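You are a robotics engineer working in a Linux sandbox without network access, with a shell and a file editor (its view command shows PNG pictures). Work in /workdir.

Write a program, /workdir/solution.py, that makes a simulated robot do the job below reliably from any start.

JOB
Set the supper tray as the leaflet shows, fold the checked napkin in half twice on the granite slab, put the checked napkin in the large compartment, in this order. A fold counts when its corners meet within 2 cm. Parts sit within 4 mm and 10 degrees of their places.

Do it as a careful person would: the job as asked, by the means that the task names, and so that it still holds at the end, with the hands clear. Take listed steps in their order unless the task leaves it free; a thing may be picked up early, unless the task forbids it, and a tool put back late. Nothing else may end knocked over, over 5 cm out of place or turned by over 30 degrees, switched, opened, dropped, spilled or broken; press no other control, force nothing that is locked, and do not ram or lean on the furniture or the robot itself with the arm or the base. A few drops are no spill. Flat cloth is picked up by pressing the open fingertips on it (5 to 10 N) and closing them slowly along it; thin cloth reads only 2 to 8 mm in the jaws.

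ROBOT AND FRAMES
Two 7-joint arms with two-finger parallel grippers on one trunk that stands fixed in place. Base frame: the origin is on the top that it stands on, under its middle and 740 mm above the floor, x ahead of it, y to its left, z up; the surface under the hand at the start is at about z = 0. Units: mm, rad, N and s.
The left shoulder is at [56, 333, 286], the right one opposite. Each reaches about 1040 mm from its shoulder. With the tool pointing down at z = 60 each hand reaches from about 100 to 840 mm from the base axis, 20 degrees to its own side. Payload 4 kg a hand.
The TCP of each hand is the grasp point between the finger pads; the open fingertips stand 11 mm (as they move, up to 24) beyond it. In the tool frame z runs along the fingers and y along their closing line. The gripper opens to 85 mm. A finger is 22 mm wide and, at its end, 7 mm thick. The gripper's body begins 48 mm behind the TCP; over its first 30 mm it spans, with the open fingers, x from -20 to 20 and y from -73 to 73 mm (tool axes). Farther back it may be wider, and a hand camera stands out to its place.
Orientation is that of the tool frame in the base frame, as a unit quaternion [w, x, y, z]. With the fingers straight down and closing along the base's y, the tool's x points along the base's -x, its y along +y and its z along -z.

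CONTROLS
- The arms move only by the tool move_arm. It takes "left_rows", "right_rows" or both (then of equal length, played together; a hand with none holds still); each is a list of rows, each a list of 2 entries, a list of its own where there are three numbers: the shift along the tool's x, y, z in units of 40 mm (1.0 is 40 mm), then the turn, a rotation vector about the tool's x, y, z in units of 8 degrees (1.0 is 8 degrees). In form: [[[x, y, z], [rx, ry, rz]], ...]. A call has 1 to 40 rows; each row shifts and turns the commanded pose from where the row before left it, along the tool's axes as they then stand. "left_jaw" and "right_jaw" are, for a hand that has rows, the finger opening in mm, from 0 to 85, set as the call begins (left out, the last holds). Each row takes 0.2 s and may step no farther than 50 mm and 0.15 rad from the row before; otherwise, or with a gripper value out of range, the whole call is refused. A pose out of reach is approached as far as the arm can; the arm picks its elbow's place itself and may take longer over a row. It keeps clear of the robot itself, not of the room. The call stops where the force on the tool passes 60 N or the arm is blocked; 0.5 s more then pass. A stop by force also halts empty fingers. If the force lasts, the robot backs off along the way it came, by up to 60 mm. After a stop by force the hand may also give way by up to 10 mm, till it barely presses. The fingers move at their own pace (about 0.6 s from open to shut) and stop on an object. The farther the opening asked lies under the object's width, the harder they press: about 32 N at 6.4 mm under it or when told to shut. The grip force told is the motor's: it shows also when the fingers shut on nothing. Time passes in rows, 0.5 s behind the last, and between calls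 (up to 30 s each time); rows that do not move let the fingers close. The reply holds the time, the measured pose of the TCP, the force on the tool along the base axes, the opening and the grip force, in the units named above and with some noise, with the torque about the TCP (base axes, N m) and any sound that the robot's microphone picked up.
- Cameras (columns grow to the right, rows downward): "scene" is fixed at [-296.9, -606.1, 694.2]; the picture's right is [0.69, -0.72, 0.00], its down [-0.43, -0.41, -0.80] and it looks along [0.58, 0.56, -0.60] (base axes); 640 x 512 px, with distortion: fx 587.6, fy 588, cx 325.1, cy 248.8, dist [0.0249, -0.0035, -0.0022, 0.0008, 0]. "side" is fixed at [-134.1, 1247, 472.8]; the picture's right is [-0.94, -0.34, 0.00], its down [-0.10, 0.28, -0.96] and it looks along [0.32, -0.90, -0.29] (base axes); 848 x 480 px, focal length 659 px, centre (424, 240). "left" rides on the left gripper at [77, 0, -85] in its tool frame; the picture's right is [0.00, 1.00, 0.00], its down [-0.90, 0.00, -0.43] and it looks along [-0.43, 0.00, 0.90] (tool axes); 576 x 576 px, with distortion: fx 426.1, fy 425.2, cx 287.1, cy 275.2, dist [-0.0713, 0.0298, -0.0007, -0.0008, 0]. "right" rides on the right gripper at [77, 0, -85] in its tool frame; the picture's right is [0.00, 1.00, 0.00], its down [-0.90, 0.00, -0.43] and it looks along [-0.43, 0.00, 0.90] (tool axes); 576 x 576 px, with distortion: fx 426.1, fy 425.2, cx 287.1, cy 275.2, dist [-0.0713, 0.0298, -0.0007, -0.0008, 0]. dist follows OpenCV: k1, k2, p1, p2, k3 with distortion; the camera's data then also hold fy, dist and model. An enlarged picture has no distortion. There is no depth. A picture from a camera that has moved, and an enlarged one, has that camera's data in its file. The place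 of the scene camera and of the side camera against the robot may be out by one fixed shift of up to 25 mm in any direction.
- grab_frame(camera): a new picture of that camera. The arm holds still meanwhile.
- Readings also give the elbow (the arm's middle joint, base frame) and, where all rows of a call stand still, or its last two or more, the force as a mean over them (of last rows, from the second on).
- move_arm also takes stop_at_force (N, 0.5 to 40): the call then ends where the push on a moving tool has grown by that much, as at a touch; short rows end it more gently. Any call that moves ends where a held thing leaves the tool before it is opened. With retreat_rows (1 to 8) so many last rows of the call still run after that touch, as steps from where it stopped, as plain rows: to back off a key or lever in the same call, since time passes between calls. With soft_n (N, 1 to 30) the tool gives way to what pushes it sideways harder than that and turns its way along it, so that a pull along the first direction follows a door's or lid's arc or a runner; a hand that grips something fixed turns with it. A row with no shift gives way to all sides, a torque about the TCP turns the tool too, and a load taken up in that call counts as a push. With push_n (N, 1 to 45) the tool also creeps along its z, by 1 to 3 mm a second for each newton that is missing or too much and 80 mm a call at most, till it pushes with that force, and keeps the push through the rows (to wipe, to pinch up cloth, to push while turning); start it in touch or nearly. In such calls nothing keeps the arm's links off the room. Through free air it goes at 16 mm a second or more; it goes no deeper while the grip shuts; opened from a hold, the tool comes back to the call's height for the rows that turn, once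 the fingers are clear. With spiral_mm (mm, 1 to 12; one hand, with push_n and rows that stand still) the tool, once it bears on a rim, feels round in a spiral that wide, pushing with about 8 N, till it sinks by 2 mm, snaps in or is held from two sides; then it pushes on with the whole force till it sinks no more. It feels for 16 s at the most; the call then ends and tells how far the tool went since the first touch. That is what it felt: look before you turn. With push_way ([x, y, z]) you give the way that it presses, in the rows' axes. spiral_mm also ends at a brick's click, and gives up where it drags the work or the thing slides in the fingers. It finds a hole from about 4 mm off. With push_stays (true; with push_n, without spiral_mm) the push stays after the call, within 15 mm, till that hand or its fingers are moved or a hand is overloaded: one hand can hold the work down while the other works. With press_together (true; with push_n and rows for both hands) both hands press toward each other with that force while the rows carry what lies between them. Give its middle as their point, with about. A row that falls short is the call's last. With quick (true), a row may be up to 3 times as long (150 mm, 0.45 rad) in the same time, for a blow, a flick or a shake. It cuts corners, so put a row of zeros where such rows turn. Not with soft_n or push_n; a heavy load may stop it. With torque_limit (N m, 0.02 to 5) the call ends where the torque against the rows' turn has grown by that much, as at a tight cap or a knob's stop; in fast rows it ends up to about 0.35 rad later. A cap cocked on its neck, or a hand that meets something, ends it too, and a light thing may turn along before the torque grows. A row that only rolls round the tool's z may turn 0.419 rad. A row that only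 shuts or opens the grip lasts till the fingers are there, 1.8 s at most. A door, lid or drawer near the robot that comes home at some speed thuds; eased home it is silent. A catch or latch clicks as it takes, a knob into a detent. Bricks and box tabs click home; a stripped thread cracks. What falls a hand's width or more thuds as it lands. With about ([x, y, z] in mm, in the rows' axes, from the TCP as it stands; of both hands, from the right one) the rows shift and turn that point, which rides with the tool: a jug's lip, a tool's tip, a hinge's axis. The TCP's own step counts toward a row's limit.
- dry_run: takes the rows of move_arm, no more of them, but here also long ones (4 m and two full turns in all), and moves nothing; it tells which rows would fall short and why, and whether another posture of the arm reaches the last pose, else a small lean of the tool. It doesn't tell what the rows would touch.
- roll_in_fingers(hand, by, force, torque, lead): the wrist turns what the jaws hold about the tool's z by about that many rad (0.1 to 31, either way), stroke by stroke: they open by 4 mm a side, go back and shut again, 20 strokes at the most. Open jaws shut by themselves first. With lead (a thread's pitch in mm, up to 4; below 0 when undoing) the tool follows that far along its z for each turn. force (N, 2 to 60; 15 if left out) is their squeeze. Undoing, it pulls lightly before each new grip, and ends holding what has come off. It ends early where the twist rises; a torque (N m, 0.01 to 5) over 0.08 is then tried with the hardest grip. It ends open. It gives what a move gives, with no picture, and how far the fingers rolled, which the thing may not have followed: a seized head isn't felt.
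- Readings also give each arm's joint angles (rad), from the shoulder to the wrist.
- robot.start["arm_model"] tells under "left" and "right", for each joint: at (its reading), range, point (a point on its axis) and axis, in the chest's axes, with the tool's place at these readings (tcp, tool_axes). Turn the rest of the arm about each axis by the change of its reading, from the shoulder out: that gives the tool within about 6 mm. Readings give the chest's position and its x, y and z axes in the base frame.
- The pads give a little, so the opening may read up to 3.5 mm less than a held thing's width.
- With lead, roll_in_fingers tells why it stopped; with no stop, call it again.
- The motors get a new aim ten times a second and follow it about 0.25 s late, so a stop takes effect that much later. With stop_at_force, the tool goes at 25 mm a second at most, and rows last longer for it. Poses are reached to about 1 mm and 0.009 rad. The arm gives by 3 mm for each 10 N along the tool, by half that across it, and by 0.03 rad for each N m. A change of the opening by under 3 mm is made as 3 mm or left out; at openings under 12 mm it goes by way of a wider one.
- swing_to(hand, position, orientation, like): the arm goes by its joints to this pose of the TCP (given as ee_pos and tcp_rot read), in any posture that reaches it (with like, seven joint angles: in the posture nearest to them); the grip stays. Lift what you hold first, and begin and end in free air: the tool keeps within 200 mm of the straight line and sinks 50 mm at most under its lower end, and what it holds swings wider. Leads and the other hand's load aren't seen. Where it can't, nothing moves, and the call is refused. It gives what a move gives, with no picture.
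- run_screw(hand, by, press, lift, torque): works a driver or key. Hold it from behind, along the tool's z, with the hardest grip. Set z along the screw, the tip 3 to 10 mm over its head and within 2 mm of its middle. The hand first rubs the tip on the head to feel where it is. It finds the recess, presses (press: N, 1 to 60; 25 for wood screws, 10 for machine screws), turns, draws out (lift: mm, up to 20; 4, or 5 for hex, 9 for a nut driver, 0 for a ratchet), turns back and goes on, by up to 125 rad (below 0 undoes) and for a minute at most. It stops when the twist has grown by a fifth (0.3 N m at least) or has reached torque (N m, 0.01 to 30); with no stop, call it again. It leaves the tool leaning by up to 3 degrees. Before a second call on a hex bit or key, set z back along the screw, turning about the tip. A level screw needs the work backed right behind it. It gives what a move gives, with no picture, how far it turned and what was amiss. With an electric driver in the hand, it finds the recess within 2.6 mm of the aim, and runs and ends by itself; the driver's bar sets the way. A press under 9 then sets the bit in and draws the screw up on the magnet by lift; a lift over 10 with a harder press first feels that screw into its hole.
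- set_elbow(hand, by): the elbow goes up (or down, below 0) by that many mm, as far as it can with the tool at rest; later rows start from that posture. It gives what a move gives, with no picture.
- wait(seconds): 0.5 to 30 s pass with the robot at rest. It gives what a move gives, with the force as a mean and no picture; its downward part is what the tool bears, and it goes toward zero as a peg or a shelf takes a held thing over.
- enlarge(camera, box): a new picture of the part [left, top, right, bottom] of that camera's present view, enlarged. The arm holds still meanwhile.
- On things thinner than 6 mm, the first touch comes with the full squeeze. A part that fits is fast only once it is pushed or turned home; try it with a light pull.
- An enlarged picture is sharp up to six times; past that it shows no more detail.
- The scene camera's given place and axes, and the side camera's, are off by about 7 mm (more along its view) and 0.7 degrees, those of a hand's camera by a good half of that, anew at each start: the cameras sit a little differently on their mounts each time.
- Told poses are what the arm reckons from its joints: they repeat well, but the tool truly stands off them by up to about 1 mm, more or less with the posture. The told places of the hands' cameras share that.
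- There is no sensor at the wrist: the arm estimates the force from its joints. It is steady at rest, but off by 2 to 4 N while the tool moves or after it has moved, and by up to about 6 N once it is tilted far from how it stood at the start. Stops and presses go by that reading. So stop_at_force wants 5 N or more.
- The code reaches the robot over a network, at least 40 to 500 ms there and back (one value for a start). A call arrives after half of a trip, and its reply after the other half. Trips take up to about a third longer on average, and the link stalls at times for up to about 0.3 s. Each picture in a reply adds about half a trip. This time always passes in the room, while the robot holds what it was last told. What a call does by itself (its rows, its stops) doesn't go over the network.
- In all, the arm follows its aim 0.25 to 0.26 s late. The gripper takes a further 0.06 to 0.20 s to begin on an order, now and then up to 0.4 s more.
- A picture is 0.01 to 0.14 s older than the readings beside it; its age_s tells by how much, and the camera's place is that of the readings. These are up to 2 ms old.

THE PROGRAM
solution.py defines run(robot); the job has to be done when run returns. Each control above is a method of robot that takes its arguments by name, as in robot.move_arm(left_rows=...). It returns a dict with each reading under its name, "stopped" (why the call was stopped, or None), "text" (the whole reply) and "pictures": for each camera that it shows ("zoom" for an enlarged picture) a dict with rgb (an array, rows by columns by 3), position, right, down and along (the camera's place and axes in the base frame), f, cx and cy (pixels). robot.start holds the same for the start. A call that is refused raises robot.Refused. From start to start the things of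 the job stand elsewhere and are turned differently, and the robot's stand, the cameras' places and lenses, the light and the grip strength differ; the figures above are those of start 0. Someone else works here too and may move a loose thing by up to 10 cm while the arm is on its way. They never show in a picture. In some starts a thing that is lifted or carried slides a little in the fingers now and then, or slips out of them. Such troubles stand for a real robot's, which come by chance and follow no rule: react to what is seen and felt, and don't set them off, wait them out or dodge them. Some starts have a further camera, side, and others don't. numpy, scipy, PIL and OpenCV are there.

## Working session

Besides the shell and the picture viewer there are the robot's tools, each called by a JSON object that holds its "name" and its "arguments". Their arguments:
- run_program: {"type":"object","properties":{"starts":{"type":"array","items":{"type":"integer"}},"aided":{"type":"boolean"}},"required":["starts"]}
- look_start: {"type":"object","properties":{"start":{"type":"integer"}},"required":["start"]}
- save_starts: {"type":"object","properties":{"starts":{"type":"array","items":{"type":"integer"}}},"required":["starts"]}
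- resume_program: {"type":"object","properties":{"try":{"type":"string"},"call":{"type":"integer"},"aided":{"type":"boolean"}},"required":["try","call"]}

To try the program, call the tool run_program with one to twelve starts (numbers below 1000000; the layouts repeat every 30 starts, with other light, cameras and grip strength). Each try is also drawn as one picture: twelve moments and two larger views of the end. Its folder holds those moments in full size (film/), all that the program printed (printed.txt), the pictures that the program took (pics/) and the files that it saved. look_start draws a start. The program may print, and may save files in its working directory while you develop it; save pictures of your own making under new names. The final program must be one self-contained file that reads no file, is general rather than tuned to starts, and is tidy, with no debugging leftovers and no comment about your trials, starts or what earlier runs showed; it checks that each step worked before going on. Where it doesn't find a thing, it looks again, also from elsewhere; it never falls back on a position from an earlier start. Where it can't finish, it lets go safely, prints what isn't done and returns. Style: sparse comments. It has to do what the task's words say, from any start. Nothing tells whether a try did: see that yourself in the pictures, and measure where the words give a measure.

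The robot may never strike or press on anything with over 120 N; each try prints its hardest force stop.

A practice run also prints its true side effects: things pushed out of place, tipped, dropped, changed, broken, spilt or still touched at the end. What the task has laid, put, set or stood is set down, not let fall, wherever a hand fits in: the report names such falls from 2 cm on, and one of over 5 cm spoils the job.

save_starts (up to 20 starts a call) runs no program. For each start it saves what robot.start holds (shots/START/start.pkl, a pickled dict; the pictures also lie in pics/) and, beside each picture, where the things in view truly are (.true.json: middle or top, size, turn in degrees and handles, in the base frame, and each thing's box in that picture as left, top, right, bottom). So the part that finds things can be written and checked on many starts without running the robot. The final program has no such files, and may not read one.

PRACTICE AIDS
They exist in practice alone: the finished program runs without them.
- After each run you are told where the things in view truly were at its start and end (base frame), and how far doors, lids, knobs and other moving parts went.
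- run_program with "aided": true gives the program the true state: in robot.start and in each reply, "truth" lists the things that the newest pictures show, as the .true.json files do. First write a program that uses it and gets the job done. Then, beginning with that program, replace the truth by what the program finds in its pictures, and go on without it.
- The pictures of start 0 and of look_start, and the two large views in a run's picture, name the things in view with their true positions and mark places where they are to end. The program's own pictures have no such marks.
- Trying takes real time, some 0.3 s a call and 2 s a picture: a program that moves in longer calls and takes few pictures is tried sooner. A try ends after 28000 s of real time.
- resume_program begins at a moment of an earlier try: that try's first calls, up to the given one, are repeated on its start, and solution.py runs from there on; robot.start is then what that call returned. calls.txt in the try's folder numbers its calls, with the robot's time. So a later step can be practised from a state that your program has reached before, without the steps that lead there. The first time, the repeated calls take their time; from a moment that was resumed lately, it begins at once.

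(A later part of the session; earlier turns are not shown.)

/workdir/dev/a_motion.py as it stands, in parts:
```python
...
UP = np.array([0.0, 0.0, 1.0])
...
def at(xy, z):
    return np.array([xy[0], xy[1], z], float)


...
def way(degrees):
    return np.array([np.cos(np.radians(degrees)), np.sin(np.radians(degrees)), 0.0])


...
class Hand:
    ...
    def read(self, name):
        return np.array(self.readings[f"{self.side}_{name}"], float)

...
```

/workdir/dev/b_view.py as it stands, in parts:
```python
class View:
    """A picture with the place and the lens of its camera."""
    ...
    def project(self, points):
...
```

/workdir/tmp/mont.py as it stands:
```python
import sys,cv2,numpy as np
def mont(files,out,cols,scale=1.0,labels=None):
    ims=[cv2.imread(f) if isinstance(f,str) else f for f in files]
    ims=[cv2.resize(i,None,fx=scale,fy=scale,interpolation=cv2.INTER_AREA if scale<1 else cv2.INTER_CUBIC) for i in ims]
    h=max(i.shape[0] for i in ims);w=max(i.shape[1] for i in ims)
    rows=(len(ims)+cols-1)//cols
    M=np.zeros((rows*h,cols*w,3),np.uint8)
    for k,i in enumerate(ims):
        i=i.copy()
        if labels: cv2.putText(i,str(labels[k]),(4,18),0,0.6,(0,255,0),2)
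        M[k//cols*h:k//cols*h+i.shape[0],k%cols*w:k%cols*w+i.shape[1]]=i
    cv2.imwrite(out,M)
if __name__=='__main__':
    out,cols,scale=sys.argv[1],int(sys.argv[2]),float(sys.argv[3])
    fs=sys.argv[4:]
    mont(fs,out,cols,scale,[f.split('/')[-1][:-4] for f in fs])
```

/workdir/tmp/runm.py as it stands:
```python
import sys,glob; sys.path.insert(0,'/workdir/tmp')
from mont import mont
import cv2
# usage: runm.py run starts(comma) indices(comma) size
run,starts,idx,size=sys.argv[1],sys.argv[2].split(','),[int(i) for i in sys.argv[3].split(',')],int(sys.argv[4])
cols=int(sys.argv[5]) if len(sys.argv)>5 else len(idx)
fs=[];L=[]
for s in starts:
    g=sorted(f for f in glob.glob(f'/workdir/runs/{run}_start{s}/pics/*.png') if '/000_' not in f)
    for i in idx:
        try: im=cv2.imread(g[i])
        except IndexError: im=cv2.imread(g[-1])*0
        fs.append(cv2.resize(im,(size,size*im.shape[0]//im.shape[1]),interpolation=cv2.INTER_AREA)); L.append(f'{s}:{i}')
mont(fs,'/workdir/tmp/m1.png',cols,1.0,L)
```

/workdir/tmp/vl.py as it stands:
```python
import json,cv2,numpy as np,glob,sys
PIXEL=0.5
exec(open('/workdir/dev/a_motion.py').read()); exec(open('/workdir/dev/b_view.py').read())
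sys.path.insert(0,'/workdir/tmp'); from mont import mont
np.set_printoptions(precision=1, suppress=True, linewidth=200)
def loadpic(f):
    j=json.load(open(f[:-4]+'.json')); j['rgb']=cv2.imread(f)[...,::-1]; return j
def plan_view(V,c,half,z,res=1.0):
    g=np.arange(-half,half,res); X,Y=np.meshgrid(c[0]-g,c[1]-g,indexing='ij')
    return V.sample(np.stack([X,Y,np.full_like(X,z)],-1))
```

{"name": "run_program", "arguments": {"starts": [2880,2911,2943,2977,3012,3043], "aided": true}}

```text
start 2880: the program ran to its end; ended at 177 s after 65 calls; force stops 0; side effects: none; picture: runs/016_start2880/film.png
truly, at the start (base frame, mm): soup cup middle [277.0, 378.0, 34.0], turned -109.0 degrees; soup cup cover middle [344.0, 318.0, 17.0], turned -93.0 degrees; salt pot middle [447.0, 454.0, 27.0], turned 125.0 degrees; pepper pot middle [530.0, 531.0, 27.0], turned -140.0 degrees; relish dish middle [460.0, 334.0, 16.0], turned -91.0 degrees; beech soup spoon middle [193.0, 418.0, 7.0], turned -59.0 degrees; checked napkin middle [371.0, -241.0, 8.0], its own corners [[209.0, -69.0, 9.0], [202.0, -392.0, 9.0], [525.0, -406.0, 9.0], [532.0, -82.0, 9.0]], 100% lying open; granite slab top [371.0, -240.0, 8.0], turned -91.0 degrees; large compartment top [301.0, 161.0, 6.0], turned -91.0 degrees; leaflet middle [646.0, 176.0, 133.0], turned -91.0 degrees; supper tray middle [357.0, 130.0, 9.0], turned -91.0 degrees; empanada middle [422.0, 624.0, 23.0], turned -88.0 degrees; empanada middle [340.0, 626.0, 23.0], turned -97.0 degrees; walnut board middle [340.0, 626.0, 6.0], turned -91.0 degrees
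truly, at the end (base frame, mm): soup cup middle [277.0, 378.0, 34.0], turned -109.0 degrees; soup cup cover middle [344.0, 318.0, 17.0], turned -93.0 degrees; salt pot middle [447.0, 454.0, 27.0], turned 125.0 degrees; pepper pot middle [530.0, 531.0, 27.0], turned -140.0 degrees; relish dish middle [460.0, 334.0, 16.0], turned -91.0 degrees; beech soup spoon middle [193.0, 418.0, 7.0], turned -59.0 degrees; checked napkin middle [371.0, -241.0, 8.0], its own corners [[209.0, -69.0, 9.0], [202.0, -392.0, 9.0], [525.0, -406.0, 9.0], [532.0, -82.0, 9.0]], 100% lying open; granite slab top [371.0, -240.0, 8.0], turned -91.0 degrees; large compartment top [301.0, 161.0, 6.0], turned -91.0 degrees; empanada middle [340.0, 626.0, 23.0], turned -97.0 degrees; empanada middle [258.0, 627.0, 23.0], turned -86.0 degrees; walnut board middle [340.0, 626.0, 6.0], turned -91.0 degrees; empanada middle [422.0, 624.0, 23.0], turned -88.0 degrees; white pizza box inner wall middle [352.0, 764.0, 2.0], turned to 0.0 degrees (shut 90.0, open 0.0); white pizza box wall top middle [352.0, 791.0, 2.0], turned to -0.0 degrees (shut 90.0, open 0.0); white pizza box front wall middle [353.0, 818.0, 2.0], turned to -0.0 degrees (shut 90.0, open 0.0)
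truly, parts that move: white pizza box inner wall turns from 90 (shut) to 0 (open) degrees: 0 at the start, 0 to 0 on the way, 0 at the end; white pizza box wall top turns from 90 (shut) to 0 (open) degrees: -0 at the start, -0 to -0 on the way, -0 at the end; white pizza box right front ear turns from 90 (shut) to 0 (open) degrees: -0 at the start, -0 to -0 on the way, -0 at the end; white pizza box left front ear turns from 90 (shut) to 0 (open) degrees: -0 at the start, -0 to -0 on the way, -0 at the end; white pizza box front wall turns from 90 (shut) to 0 (open) degrees: -0 at the start, -0 to -0 on the way, -0 at the end

start 2911: the program ran to its end; ended at 113 s after 50 calls; force stops 0; side effects: none; picture: runs/016_start2911/film.png
truly, at the start (base frame, mm): soup cup middle [119.0, -215.0, 34.0], turned -61.0 degrees; soup cup cover middle [304.0, -238.0, 17.0], turned -103.0 degrees; salt pot middle [503.0, -54.0, 27.0], turned 155.0 degrees; pepper pot middle [505.0, -152.0, 27.0], turned -71.0 degrees; relish dish middle [434.0, -202.0, 16.0], turned -82.0 degrees; beech soup spoon middle [233.0, -122.0, 7.0], turned -121.0 degrees; checked napkin middle [371.0, -806.0, 8.0], its own corners [[209.0, -634.0, 9.0], [202.0, -958.0, 9.0], [525.0, -972.0, 9.0], [532.0, -648.0, 9.0]], 100% lying open; granite slab top [371.0, -806.0, 8.0], turned -91.0 degrees; large compartment top [301.0, -404.0, 6.0], turned -91.0 degrees; empanada middle [422.0, 59.0, 23.0], turned -88.0 degrees; empanada middle [340.0, 60.0, 23.0], turned -97.0 degrees; walnut board middle [340.0, 60.0, 6.0], turned -91.0 degrees; empanada middle [258.0, 61.0, 23.0], turned -86.0 degrees; supper tray middle [357.0, -435.0, 9.0], turned -91.0 degrees; white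 pizza box inner wall middle [352.0, 198.0, 2.0], turned to 0.0 degrees (shut 90.0, open 0.0); white pizza box wall top middle [352.0, 225.0, 2.0], turned to -0.0 degrees (shut 90.0, open 0.0)
truly, at the end (base frame, mm): soup cup middle [119.0, -215.0, 34.0], turned -61.0 degrees; soup cup cover middle [304.0, -238.0, 17.0], turned -103.0 degrees; salt pot middle [503.0, -54.0, 27.0], turned 155.0 degrees; pepper pot middle [505.0, -152.0, 27.0], turned -71.0 degrees; relish dish middle [434.0, -202.0, 16.0], turned -82.0 degrees; beech soup spoon middle [233.0, -122.0, 7.0], turned -121.0 degrees; checked napkin middle [371.0, -806.0, 8.0], its own corners [[209.0, -634.0, 9.0], [202.0, -958.0, 9.0], [525.0, -972.0, 9.0], [532.0, -648.0, 9.0]], 100% lying open; granite slab top [371.0, -806.0, 8.0], turned -91.0 degrees; large compartment top [301.0, -404.0, 6.0], turned -91.0 degrees; white pizza box left lid wing middle [252.0, 614.0, 2.0], turned to 0.0 degrees (shut 90.0, open 0.0); white pizza box lid middle [358.0, 609.0, 2.0], turned to 0.0 degrees (shut 90.0, open 0.0); white pizza box lid flap middle [360.0, 720.0, 2.0], turned to 0.0 degrees (shut 90.0, open 0.0); white pizza box left back ear middle [241.0, 495.0, 2.0], turned to 0.0 degrees (shut 90.0, open 0.0); white pizza box back wall middle [356.0, 494.0, 2.0], turned to -0.0 degrees (shut 90.0, open 0.0); white pizza box right lid wing middle [464.0, 611.0, 2.0], turned to 0.0 degrees (shut 90.0, open 0.0); supper tray middle [357.0, -435.0, 9.0], turned -91.0 degrees
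truly, parts that move: white pizza box inner wall turns from 90 (shut) to 0 (open) degrees: 0 at the start, 0 to 0 on the way, 0 at the end; white pizza box wall top turns from 90 (shut) to 0 (open) degrees: -0 at the start, -0 to -0 on the way, -0 at the end; white pizza box front wall turns from 90 (shut) to 0 (open) degrees: -0 at the start, -0 to -0 on the way, -0 at the end; white pizza box left lid wing turns from 90 (shut) to 0 (open) degrees: 0 at the start, 0 to 0 on the way, 0 at the end; white pizza box lid turns from 90 (shut) to 0 (open) degrees: 0 at the start, 0 to 0 on the way, 0 at the end; white pizza box lid flap turns from 90 (shut) to 0 (open) degrees: 0 at the start, 0 to 0 on the way, 0 at the end; white pizza box left back ear turns from 90 (shut) to 0 (open) degrees: 0 at the start, 0 to 0 on the way, 0 at the end; white pizza box back wall turns from 90 (shut) to 0 (open) degrees: -0 at the start, -0 to -0 on the way, -0 at the end

start 2943: the program ran to its end; ended at 139 s after 61 calls; force stops 0; side effects: none; picture: runs/016_start2943/film.png
truly, at the start (base frame, mm): soup cup middle [98.0, -72.0, 34.0], turned -141.0 degrees; soup cup cover middle [260.0, -11.0, 17.0], turned -125.0 degrees; salt pot middle [429.0, 120.0, 27.0], turned 133.0 degrees; pepper pot middle [475.0, 150.0, 27.0], turned -144.0 degrees; relish dish middle [401.0, -43.0, 16.0], turned -117.0 degrees; beech soup spoon middle [228.0, 78.0, 7.0], turned -80.0 degrees; checked napkin middle [371.0, -594.0, 8.0], its own corners [[209.0, -422.0, 9.0], [202.0, -746.0, 9.0], [525.0, -759.0, 9.0], [532.0, -436.0, 9.0]], 100% lying open; granite slab top [371.0, -593.0, 8.0], turned -91.0 degrees; large compartment top [301.0, -192.0,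 6.0], turned -91.0 degrees; leaflet middle [646.0, -178.0, 133.0], turned -91.0 degrees; supper tray middle [357.0, -223.0, 9.0], turned -91.0 degrees
truly, at the end (base frame, mm): soup cup middle [98.0, -72.0, 34.0], turned -141.0 degrees; soup cup cover middle [260.0, -11.0, 17.0], turned -125.0 degrees; salt pot middle [429.0, 120.0, 27.0], turned 133.0 degrees; pepper pot middle [475.0, 150.0, 27.0], turned -144.0 degrees; relish dish middle [401.0, -43.0, 16.0], turned -117.0 degrees; beech soup spoon middle [228.0, 78.0, 7.0], turned -80.0 degrees; checked napkin middle [371.0, -594.0, 8.0], its own corners [[209.0, -422.0, 9.0], [202.0, -746.0, 9.0], [525.0, -759.0, 9.0], [532.0, -436.0, 9.0]], 100% lying open; granite slab top [371.0, -593.0, 8.0], turned -91.0 degrees; large compartment top [301.0, -192.0, 6.0], turned -91.0 degrees; white pizza box middle [355.0, 585.0, 2.0], turned -1.0 degrees; white pizza box back wall middle [356.0, 706.0, 2.0], turned to -0.0 degrees (shut 90.0, open 0.0); white pizza box right side middle [470.0, 583.0, 2.0], turned to 0.0 degrees (shut 90.0, open 0.0); white pizza box right back ear middle [472.0, 704.0, 2.0], turned to 0.0 degrees (shut 90.0, open 0.0); white pizza box front wall middle [353.0, 464.0, 2.0], turned to -0.0 degrees (shut 90.0, open 0.0); white pizza box lid middle [358.0, 821.0, 2.0], turned to 0.0 degrees (shut 90.0, open 0.0); white pizza box inner wall middle [352.0, 410.0, 2.0], turned to 0.0 degrees (shut 90.0, open 0.0)
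truly, parts that move: white pizza box inner wall turns from 90 (shut) to 0 (open) degrees: 0 at the start, 0 to 0 on the way, 0 at the end; white pizza box right front ear turns from 90 (shut) to 0 (open) degrees: -0 at the start, -0 to -0 on the way, -0 at the end; white pizza box front wall turns from 90 (shut) to 0 (open) degrees: -0 at the start, -0 to -0 on the way, -0 at the end; white pizza box wall top turns from 90 (shut) to 0 (open) degrees: -0 at the start, -0 to -0 on the way, -0 at the end; white pizza box back wall turns from 90 (shut) to 0 (open) degrees: -0 at the start, -0 to -0 on the way, -0 at the end; white pizza box right side turns from 90 (shut) to 0 (open) degrees: 0 at the start, 0 to 0 on the way, 0 at the end; white pizza box right back ear turns from 90 (shut) to 0 (open) degrees: 0 at the start, 0 to 0 on the way, 0 at the end; white pizza box lid turns from 90 (shut) to 0 (open) degrees: 0 at the start, 0 to 0 on the way, 0 at the end

start 2977: the program ran to its end; ended at 129 s after 62 calls; force stops 0; side effects: none; picture: runs/016_start2977/film.png
truly, at the start (base frame, mm): soup cup middle [195.0, 393.0, 34.0], turned -91.0 degrees; soup cup cover middle [359.0, 448.0, 17.0], turned -61.0 degrees; salt pot middle [471.0, 526.0, 27.0], turned -104.0 degrees; pepper pot middle [545.0, 609.0, 27.0], turned -119.0 degrees; relish dish middle [511.0, 457.0, 16.0], turned -95.0 degrees; beech soup spoon middle [264.0, 553.0, 7.0], turned -97.0 degrees; checked napkin middle [407.0, -135.0, 8.0], its own corners [[244.0, 37.0, 9.0], [237.0, -286.0, 9.0], [560.0, -300.0, 9.0], [567.0, 24.0, 9.0]], 100% lying open; granite slab top [406.0, -134.0, 8.0], turned -91.0 degrees; large compartment top [336.0, 267.0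, 6.0], turned -91.0 degrees; supper tray middle [392.0, 236.0, 9.0], turned -91.0 degrees; leaflet middle [682.0, 282.0, 133.0], turned -91.0 degrees; empanada middle [457.0, 730.0, 23.0], turned -88.0 degrees; empanada middle [375.0, 732.0, 23.0], turned -97.0 degrees; walnut board middle [375.0, 732.0, 6.0], turned -91.0 degrees; empanada middle [293.0, 733.0, 23.0], turned -86.0 degrees
truly, at the end (base frame, mm): soup cup middle [195.0, 393.0, 34.0], turned -91.0 degrees; soup cup cover middle [359.0, 448.0, 17.0], turned -61.0 degrees; salt pot middle [471.0, 526.0, 27.0], turned -104.0 degrees; pepper pot middle [545.0, 609.0, 27.0], turned -119.0 degrees; relish dish middle [511.0, 457.0, 16.0], turned -95.0 degrees; beech soup spoon middle [264.0, 553.0, 7.0], turned -97.0 degrees; checked napkin middle [407.0, -135.0, 8.0], its own corners [[244.0, 37.0, 9.0], [237.0, -286.0, 9.0], [560.0, -300.0, 9.0], [567.0, 24.0, 9.0]], 100% lying open; granite slab top [406.0, -134.0, 8.0], turned -91.0 degrees; large compartment top [336.0, 267.0, 6.0], turned -91.0 degrees; empanada middle [293.0, 733.0, 23.0], turned -86.0 degrees; empanada middle [375.0, 732.0, 23.0], turned -97.0 degrees; walnut board middle [375.0, 732.0, 6.0], turned -91.0 degrees; empanada middle [457.0, 730.0, 23.0], turned -88.0 degrees; white pizza box inner wall middle [387.0, 870.0, 2.0], turned to 0.0 degrees (shut 90.0, open 0.0); white pizza box wall top middle [388.0, 897.0, 2.0], turned to -0.0 degrees (shut 90.0, open 0.0); white pizza box left front ear middle [272.0, 924.0, 2.0], turned to -0.0 degrees (shut 90.0, open 0.0)
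truly, parts that move: white pizza box inner wall turns from 90 (shut) to 0 (open) degrees: 0 at the start, 0 to 0 on the way, 0 at the end; white pizza box right front ear turns from 90 (shut) to 0 (open) degrees: -0 at the start, -0 to -0 on the way, -0 at the end; white pizza box wall top turns from 90 (shut) to 0 (open) degrees: -0 at the start, -0 to -0 on the way, -0 at the end; white pizza box left front ear turns from 90 (shut) to 0 (open) degrees: -0 at the start, -0 to -0 on the way, -0 at the end

start 3012: the program ran to its end; ended at 123 s after 59 calls; force stops 2, the hardest at 74 N; side effects: none; picture: runs/016_start3012/film.png
truly, at the start (base frame, mm): soup cup middle [121.0, -45.0, 34.0], turned -26.0 degrees; soup cup cover middle [259.0, -2.0, 17.0], turned -118.0 degrees; salt pot middle [594.0, 133.0, 27.0], turned -79.0 degrees; pepper pot middle [515.0, 101.0, 27.0], turned 33.0 degrees; relish dish middle [453.0, -16.0, 16.0], turned -111.0 degrees; beech soup spoon middle [292.0, 63.0, 7.0], turned -116.0 degrees; checked napkin middle [371.0, -594.0, 8.0], its own corners [[209.0, -422.0, 9.0], [202.0, -746.0, 9.0], [525.0, -759.0, 9.0], [532.0, -436.0, 9.0]], 100% lying open; granite slab top [371.0, -593.0, 8.0], turned -91.0 degrees; large compartment top [301.0, -192.0, 6.0], turned -91.0 degrees; supper tray middle [357.0, -223.0, 9.0], turned -91.0 degrees; leaflet middle [646.0, -178.0, 133.0], turned -91.0 degrees; empanada middle [422.0, 271.0, 23.0], turned -88.0 degrees; empanada middle [340.0, 272.0, 23.0], turned -97.0 degrees; walnut board middle [340.0, 272.0, 6.0], turned -91.0 degrees; empanada middle [258.0, 273.0, 23.0], turned -86.0 degrees
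truly, at the end (base frame, mm): soup cup middle [121.0, -45.0, 34.0], turned -26.0 degrees; soup cup cover middle [259.0, -2.0, 17.0], turned -118.0 degrees; salt pot middle [594.0, 133.0, 27.0], turned -79.0 degrees; pepper pot middle [515.0, 101.0, 27.0], turned 33.0 degrees; relish dish middle [453.0, -16.0, 16.0], turned -111.0 degrees; beech soup spoon middle [292.0, 63.0, 7.0], turned -116.0 degrees; checked napkin middle [371.0, -594.0, 8.0], its own corners [[209.0, -422.0, 9.0], [202.0, -746.0, 9.0], [525.0, -759.0, 9.0], [532.0, -436.0, 9.0]], 100% lying open; granite slab top [371.0, -593.0, 8.0], turned -91.0 degrees; large compartment top [296.0, -195.0, 6.0], turned -90.0 degrees; white pizza box middle [355.0, 585.0, 2.0], turned -1.0 degrees; white pizza box left side middle [239.0, 587.0, 2.0], turned to 0.0 degrees (shut 90.0, open 0.0); white pizza box back wall middle [356.0, 706.0, 2.0], turned to -0.0 degrees (shut 90.0, open 0.0); white pizza box left back ear middle [241.0, 707.0, 2.0], turned to 0.0 degrees (shut 90.0, open 0.0); white pizza box right side middle [470.0, 583.0, 2.0], turned to 0.0 degrees (shut 90.0, open 0.0); white pizza box front wall middle [353.0, 464.0, 2.0], turned to -0.0 degrees (shut 90.0, open 0.0); white pizza box right back ear middle [472.0, 704.0, 2.0], turned to 0.0 degrees (shut 90.0, open 0.0)
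truly, parts that move: white pizza box inner wall turns from 90 (shut) to 0 (open) degrees: 0 at the start, 0 to 0 on the way, 0 at the end; white pizza box right front ear turns from 90 (shut) to 0 (open) degrees: -0 at the start, -0 to -0 on the way, -0 at the end; white pizza box left side turns from 90 (shut) to 0 (open) degrees: 0 at the start, 0 to 0 on the way, 0 at the end; white pizza box back wall turns from 90 (shut) to 0 (open) degrees: -0 at the start, -0 to -0 on the way, -0 at the end; white pizza box left back ear turns from 90 (shut) to 0 (open) degrees: 0 at the start, 0 to 0 on the way, 0 at the end; white pizza box right side turns from 90 (shut) to 0 (open) degrees: 0 at the start, 0 to 0 on the way, 0 at the end; white pizza box front wall turns from 90 (shut) to 0 (open) degrees: -0 at the start, -0 to -0 on the way, -0 at the end; white pizza box right back ear turns from 90 (shut) to 0 (open) degrees: 0 at the start, 0 to 0 on the way, 0 at the end

start 3043: the program crashed; ended at 9 s after 2 calls; force stops 0; side effects: none; picture: runs/016_start3043/film.png
truly, at the start (base frame, mm): soup cup middle [270.0, 349.0, 34.0], turned -82.0 degrees; soup cup cover middle [416.0, 380.0, 17.0], turned -92.0 degrees; salt pot middle [472.0, 497.0, 27.0], turned 49.0 degrees; pepper pot middle [510.0, 434.0, 27.0], turned -59.0 degrees; relish dish middle [536.0, 542.0, 16.0], turned -54.0 degrees; beech soup spoon middle [328.0, 483.0, 7.0], turned -88.0 degrees; checked napkin middle [407.0, -205.0, 8.0], its own corners [[244.0, -33.0, 9.0], [237.0, -357.0, 9.0], [560.0, -370.0, 9.0], [567.0, -47.0, 9.0]], 100% lying open; granite slab top [406.0, -205.0, 8.0], turned -91.0 degrees; large compartment top [336.0, 197.0,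 6.0], turned -91.0 degrees; empanada middle [293.0, 662.0, 23.0], turned -86.0 degrees; empanada middle [375.0, 661.0, 23.0], turned -97.0 degrees; white pizza box left front ear middle [272.0, 854.0, 2.0], turned to -0.0 degrees (shut 90.0, open 0.0); white pizza box inner wall middle [387.0, 799.0, 2.0], turned to 0.0 degrees (shut 90.0, open 0.0); walnut board middle [375.0, 661.0, 6.0], turned -91.0 degrees; white pizza box wall top middle [388.0, 826.0, 2.0], turned to -0.0 degrees (shut 90.0, open 0.0); white pizza box front wall middle [388.0, 853.0, 2.0], turned to -0.0 degrees (shut 90.0, open 0.0)
truly, at the end (base frame, mm): soup cup middle [270.0, 349.0, 34.0], turned -82.0 degrees; soup cup cover middle [416.0, 380.0, 17.0], turned -92.0 degrees; salt pot middle [472.0, 497.0, 27.0], turned 49.0 degrees; pepper pot middle [510.0, 434.0, 27.0], turned -59.0 degrees; relish dish middle [536.0, 542.0, 16.0], turned -54.0 degrees; beech soup spoon middle [328.0, 483.0, 7.0], turned -88.0 degrees; checked napkin middle [407.0, -205.0, 8.0], its own corners [[244.0, -33.0, 9.0], [237.0, -357.0, 9.0], [560.0, -370.0, 9.0], [567.0, -47.0, 9.0]], 100% lying open; granite slab top [406.0, -205.0, 8.0], turned -91.0 degrees; large compartment top [336.0, 197.0, 6.0], turned -91.0 degrees; empanada middle [293.0, 662.0, 23.0], turned -86.0 degrees; empanada middle [375.0, 661.0, 23.0], turned -97.0 degrees; white pizza box left front ear middle [272.0, 854.0, 2.0], turned to -0.0 degrees (shut 90.0, open 0.0); white pizza box inner wall middle [387.0, 799.0, 2.0], turned to 0.0 degrees (shut 90.0, open 0.0); walnut board middle [375.0, 661.0, 6.0], turned -91.0 degrees; white pizza box wall top middle [388.0, 826.0, 2.0], turned to -0.0 degrees (shut 90.0, open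 0.0); white pizza box front wall middle [388.0, 853.0, 2.0], turned to -0.0 degrees (shut 90.0, open 0.0)
truly, parts that move: white pizza box left front ear turns from 90 (shut) to 0 (open) degrees: -0 at the start, -0 to -0 on the way, -0 at the end; white pizza box inner wall turns from 90 (shut) to 0 (open) degrees: 0 at the start, 0 to 0 on the way, 0 at the end; white pizza box wall top turns from 90 (shut) to 0 (open) degrees: -0 at the start, -0 to -0 on the way, -0 at the end; white pizza box front wall turns from 90 (shut) to 0 (open) degrees: -0 at the start, -0 to -0 on the way, -0 at the end
Traceback (most recent call last):
  File "solution.py", line 432, in run
    if n < 3 and go(H, cam_pose(tray + 40*way(yaw)*-1, 430, yaw)): pic(H); n += 1; log('PIC tray', yaw)
                                ~~~~~^~~~~~~~~~~~~~~~
TypeError: unsupported operand type(s) for +: 'NoneType' and 'float'
```

```bash
cd /workdir; grep -B3 -A2 stopped runs/016_start3012/log.txt | cut -c1-330; grep -h refused runs/016*/log.txt; ls runs/016_start2880/pics/*.png | wc -l; python3 tmp/runm.py 016 2880 0,1,2,3,4,5,6,7,8,9,10,11,12,13,14,15,16,17,18,19,20,21,22,23 320 6
```

```text
PIC salt pot 180 10
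53.8 move_arm left {'left_rows': 1} -> [659.1, 132.9, 185.3] F [-8.3, -0.3, -4.4] gap 85.2 0.0 q [0.42, 1.1, 0.63, 0.5, -0.58, 1.81, -0.14]  real 1.3
57.9 swing_to left {} -> [610.7, 56.9, 210.9] F [11.0, 37.4, 24.8] gap 85.2 0.0 q [0.66, 1.03, 0.28, 0.56, 0.04, 1.77, 0.92]  real 6.0
58.9 move_arm left {'left_rows': 3} -> [613.9, 60.2, 213.5] F [0.7, 1.8, 1.9] gap 85.2 0.0 q [0.65, 0.98, 0.27, 0.63, 0.03, 1.69, 0.92] ['stops so far: 1, the hardest at 74 N', 'stopped in row 2 (left hand): the force on the tool passed its limit at 74 N (the readings are from after the stop); the commanded pose is now the measu
PIC salt pot 90 25
62.4 move_arm left {'left_rows': 13} -> [581.3, 100.3, 175.6] F [-0.8, 0.2, 0.0] gap 85.2 0.0 q [0.56, 0.88, 0.39, 0.97, -0.3, 1.52, -0.2] ['stops so far: 1, the hardest at 74 N'] real 5.4
PIC pepper pot 180 10
64.2 move_arm left {'left_rows': 1} -> [581.6, 100.3, 190.0] F [-0.7, 0.0, 0.2] gap 85.2 0.0 q [0.56, 0.87, 0.39, 0.94, -0.29, 1.56, -0.2] ['stops so far: 1, the hardest at 74 N'] real 1.7
67.4 move_arm left {'left_rows': 14} -> [542.9, 32.3, 240.2] F [-0.8, 3.9, 3.5] gap 85.2 0.0 q [0.69, 0.76, 0.19, 0.96, -0.01, 1.53, 0.7] ['stops so far: 2, the hardest at 74 N', 'stopped in row 12 (left hand): the force on the tool passed its limit at 64 N (the readings are from after the stop); the commanded pose is now the me
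PIC pepper pot 90 25
70.7 move_arm left {'left_rows': 12} -> [356.8, 65.8, 156.3] F [-0.7, 0.3, 0.9] gap 85.2 0.2 q [0.94, 0.51, 0.41, 1.76, -0.3, 1.1, -0.4] ['stops so far: 2, the hardest at 74 N'] real 5.3
29
```

View /workdir/tmp/m1.png

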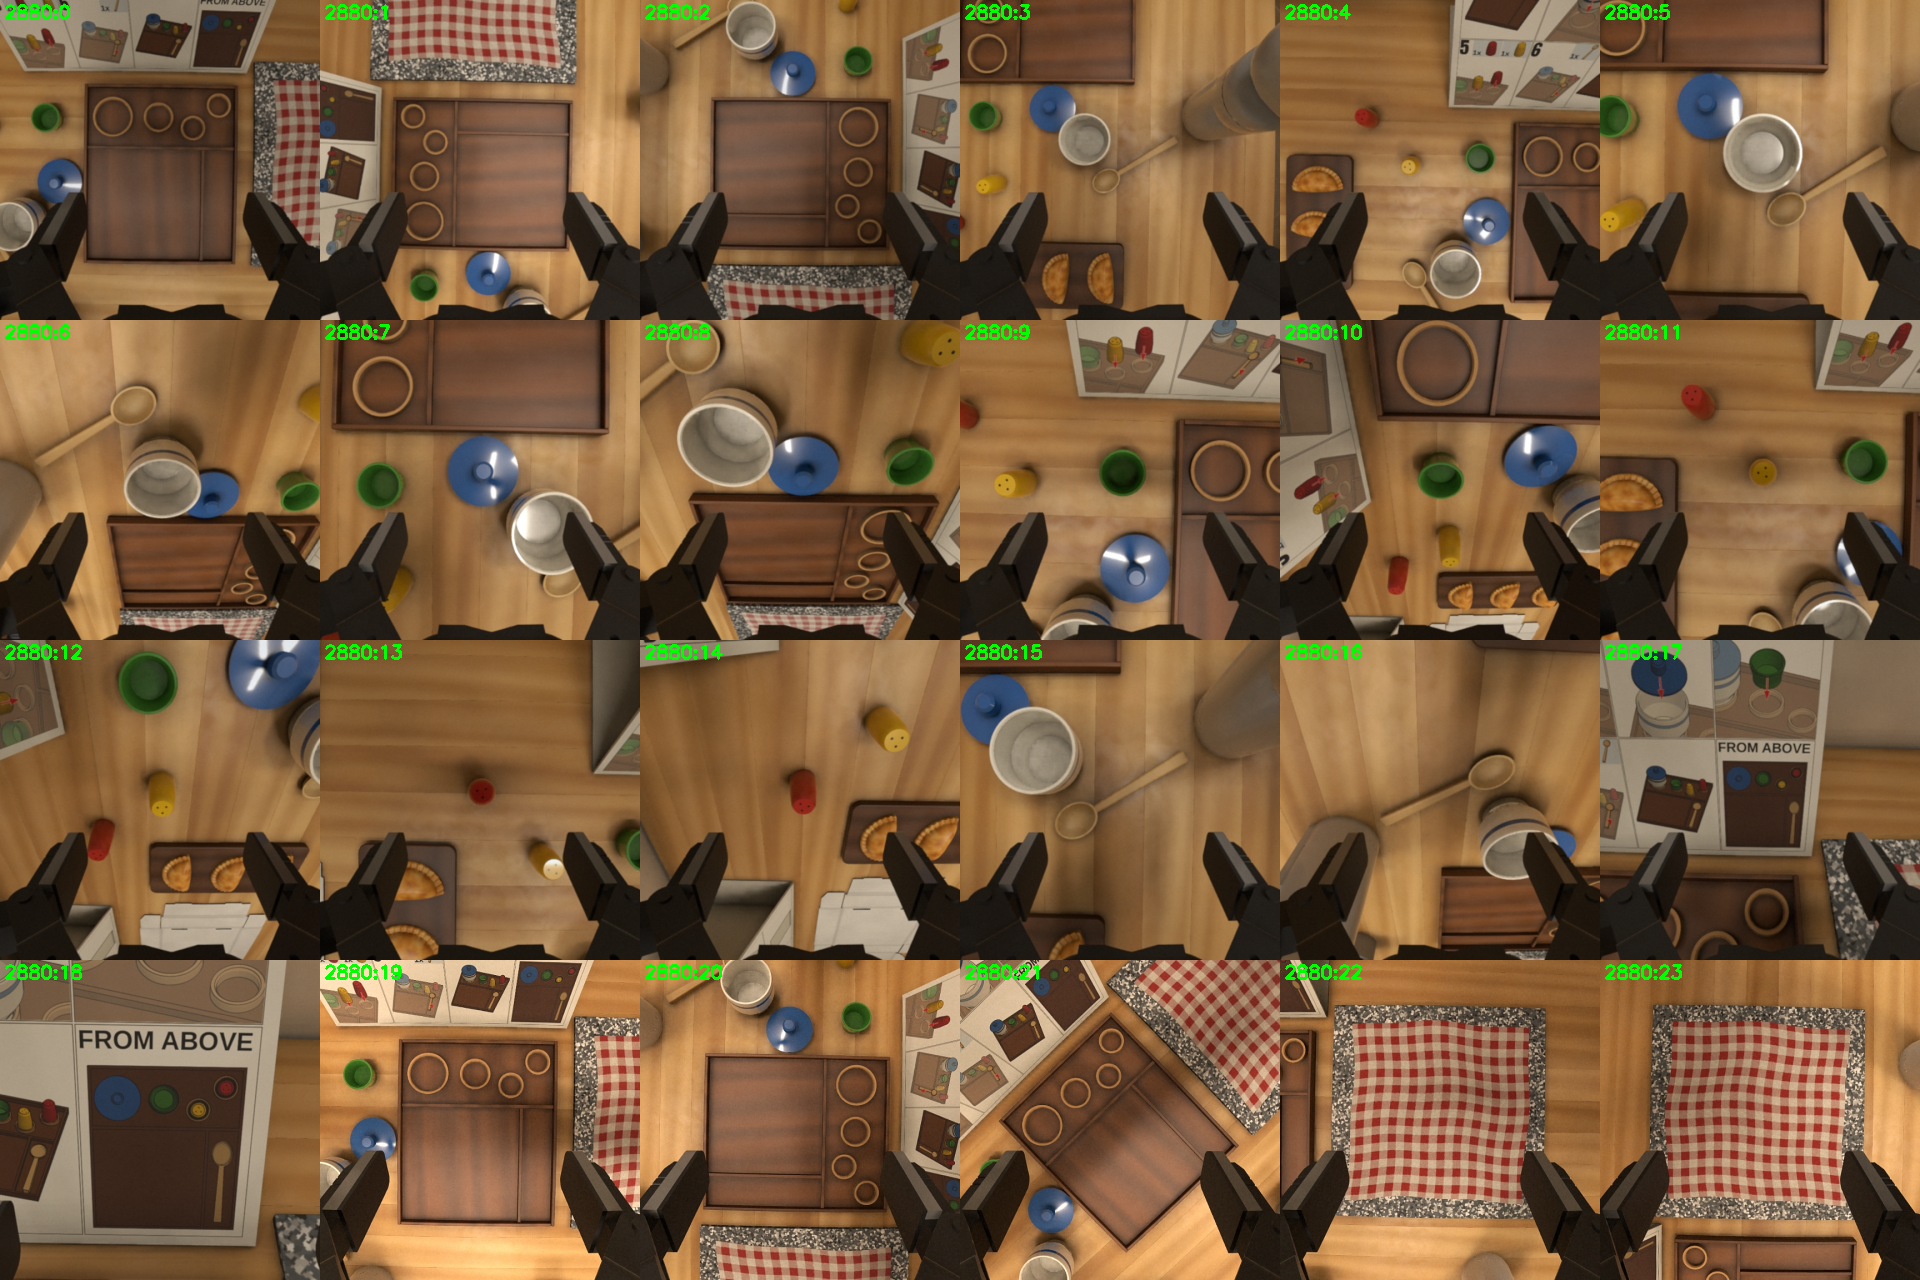

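View /workdir/runs/016_start3012/film.png

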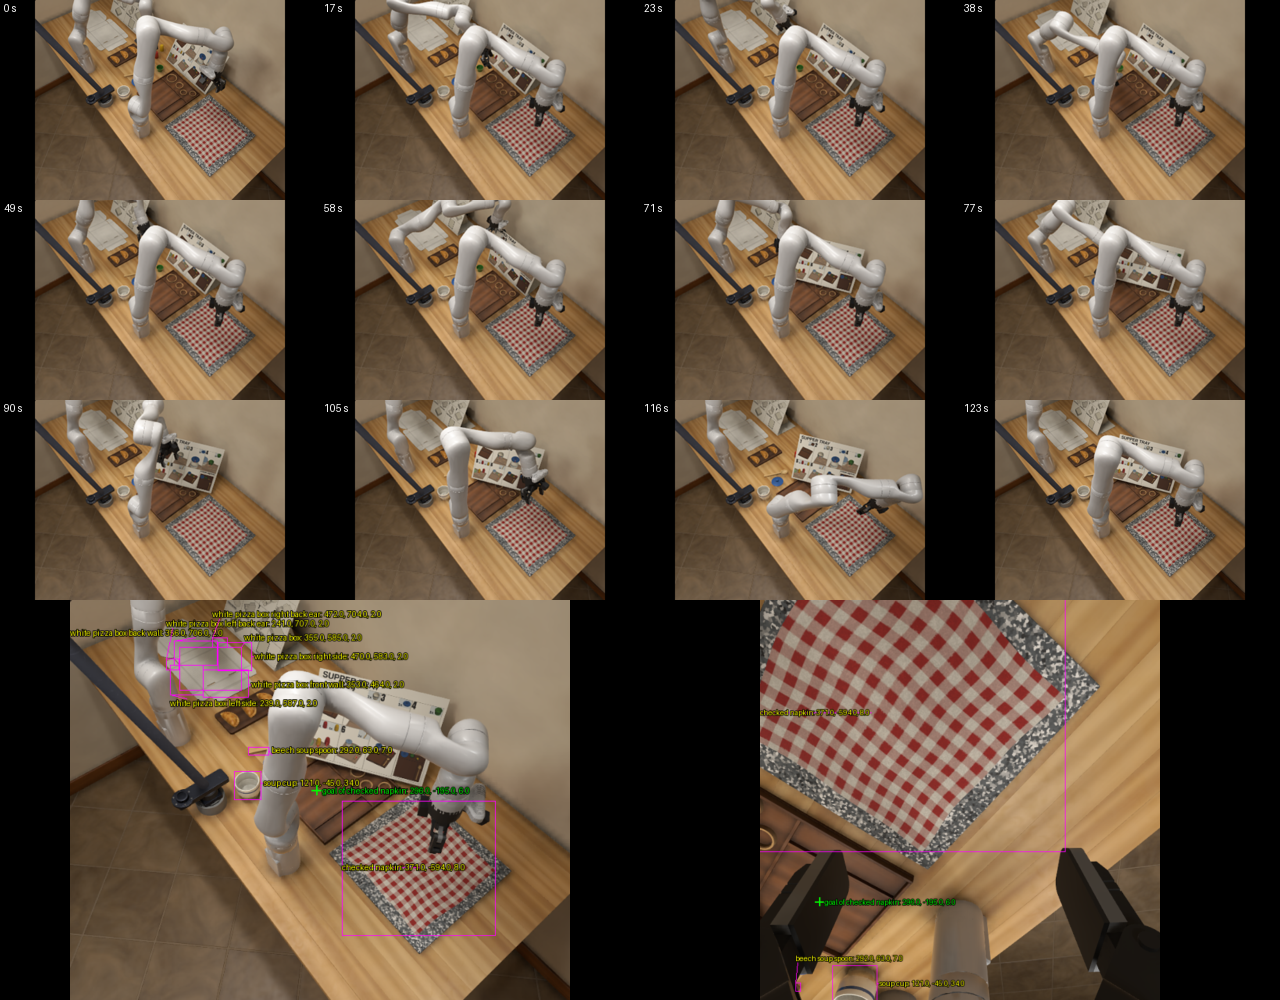

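```bash
cd /workdir; cat > tmp/t2.py <<'E'
exec(open('/workdir/tmp/vl.py').read())
def pics(run): return sorted(f for f in glob.glob(f'/workdir/runs/{run}/pics/*.png') if '/000_' not in f)
g=pics('016_start2880'); g2=pics('016_start3012')
def draw(f,c):
    V=View(loadpic(f)); im=np.ascontiguousarray(V.rgb[...,::-1]).copy()
    ex=way(-1); ey=way(89)
    P=lambda a,b,z: at(c,0)+a*ex+b*ey+z*UP
    for b in (-210,210):
        for (a0,z0,a1,z1),col in (((-96,0,96,265),(0,0,255)),((-96,0,0,265),(0,255,0)),((0,265,96,0),(0,255,0))):
            pts=np.array([P(a0+(a1-a0)*t,b,z0+(z1-z0)*t) for t in np.linspace(0,1,30)])
            ok=(pts-V.position)@V.axes[:,2]>40
            cv2.polylines(im,[V.project(pts[ok]).astype(np.int32)],False,col,1)
    return im
ims=[draw(g[i],(646,176)) for i in (4,13,2)]+[draw('shots/0/pics/000_side.png',(646,176)),draw('shots/0/pics/000_scene.png',(646,176)),draw('runs/016_start3012/pics/000_scene.png',(646,-178))]
mont(ims,'tmp/m1.png',3,0.75)
E
python3 tmp/t2.py; grep -A14 'PIC relish dish 90' runs/016_start3012/log.txt | cut -c1-200 | head -8; grep stopped runs/016_start3012/log.txt | cut -c150-600
```

```text
r: 1, the hardest at 74 N', 'stopped in row 2 (left hand): the force on the tool passed its limit at 74 N (the readings are from after the stop); the commanded pose is now the measured one'] real 2.3
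far: 2, the hardest at 74 N', 'stopped in row 12 (left hand): the force on the tool passed its limit at 64 N (the readings are from after the stop); the commanded pose is now the measured one'] real 5.2
```

View /workdir/tmp/m1.png

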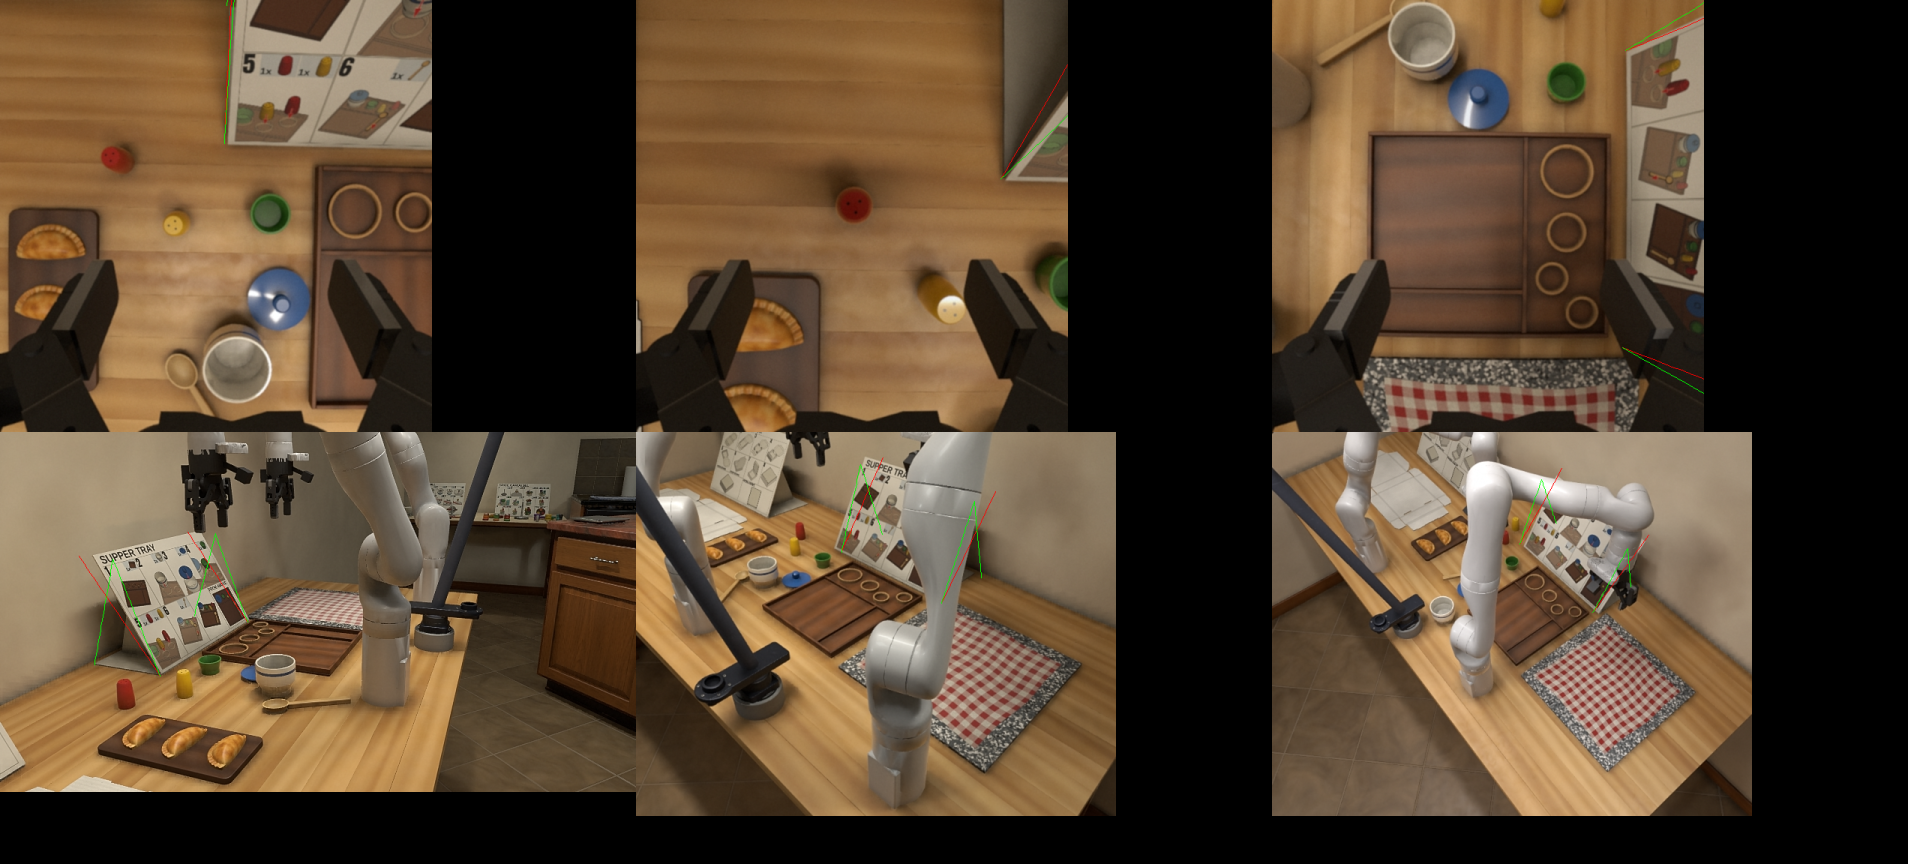

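```bash
cd /workdir; grep -n -E "PIC|stopped" runs/016_start3012/log.txt | cut -c1-60 | head -22 | tr '\n' ';'; python3 tmp/runm.py 016 3012 9,10,11,12,13,14 480 3; ls runs/016_start3012/film; sed -n 25,45p runs/016_start3012/calls.txt | cut -c1-150
```

```text
3:PIC tray 180;5:PIC tray 90;7:PIC tray 135;9:PIC parts 180;11:PIC parts 180;13:PIC soup cup 180 10;15:PIC soup cup 90 25;17:PIC soup cup cover 180 10;20:PIC soup cup cover 90 25;23:PIC relish dish 180 10;26:PIC relish dish -90 25;29:PIC salt pot 180 10;32:58.9 move_arm left {'left_rows': 3} -> [613.9, 60.2, 213.;33:PIC salt pot 90 25;35:PIC pepper pot 180 10;37:67.4 move_arm left {'left_rows': 14} -> [542.9, 32.3, 240;38:PIC pepper pot 90 25;40:PIC beech soup spoon 180 10;43:PIC beech soup spoon 90 25;47:PIC tray 180;49:PIC tray 90;51:PIC tray -90;00_0s.png
01_17s.png
02_23s.png
03_38s.png
04_49s.png
05_58s.png
06_71s.png
07_77s.png
08_90s.png
09_105s.png
10_116s.png
11_123s.png
25 47.8 s move_arm
26 48.0 s grab_frame
27 49.1 s move_arm
28 52.7 s move_arm
29 52.9 s grab_frame
30 53.8 s move_arm
31 57.9 s swing_to
32 58.9 s move_arm
33 59.0 s grab_frame
34 62.4 s move_arm
35 62.5 s grab_frame
36 64.2 s move_arm
37 67.4 s move_arm
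38 67.5 s grab_frame
39 70.7 s move_arm
40 70.8 s grab_frame
41 72.7 s move_arm
42 76.5 s move_arm
43 76.7 s grab_frame
44 78.2 s move_arm
45 83.2 s move_arm
```

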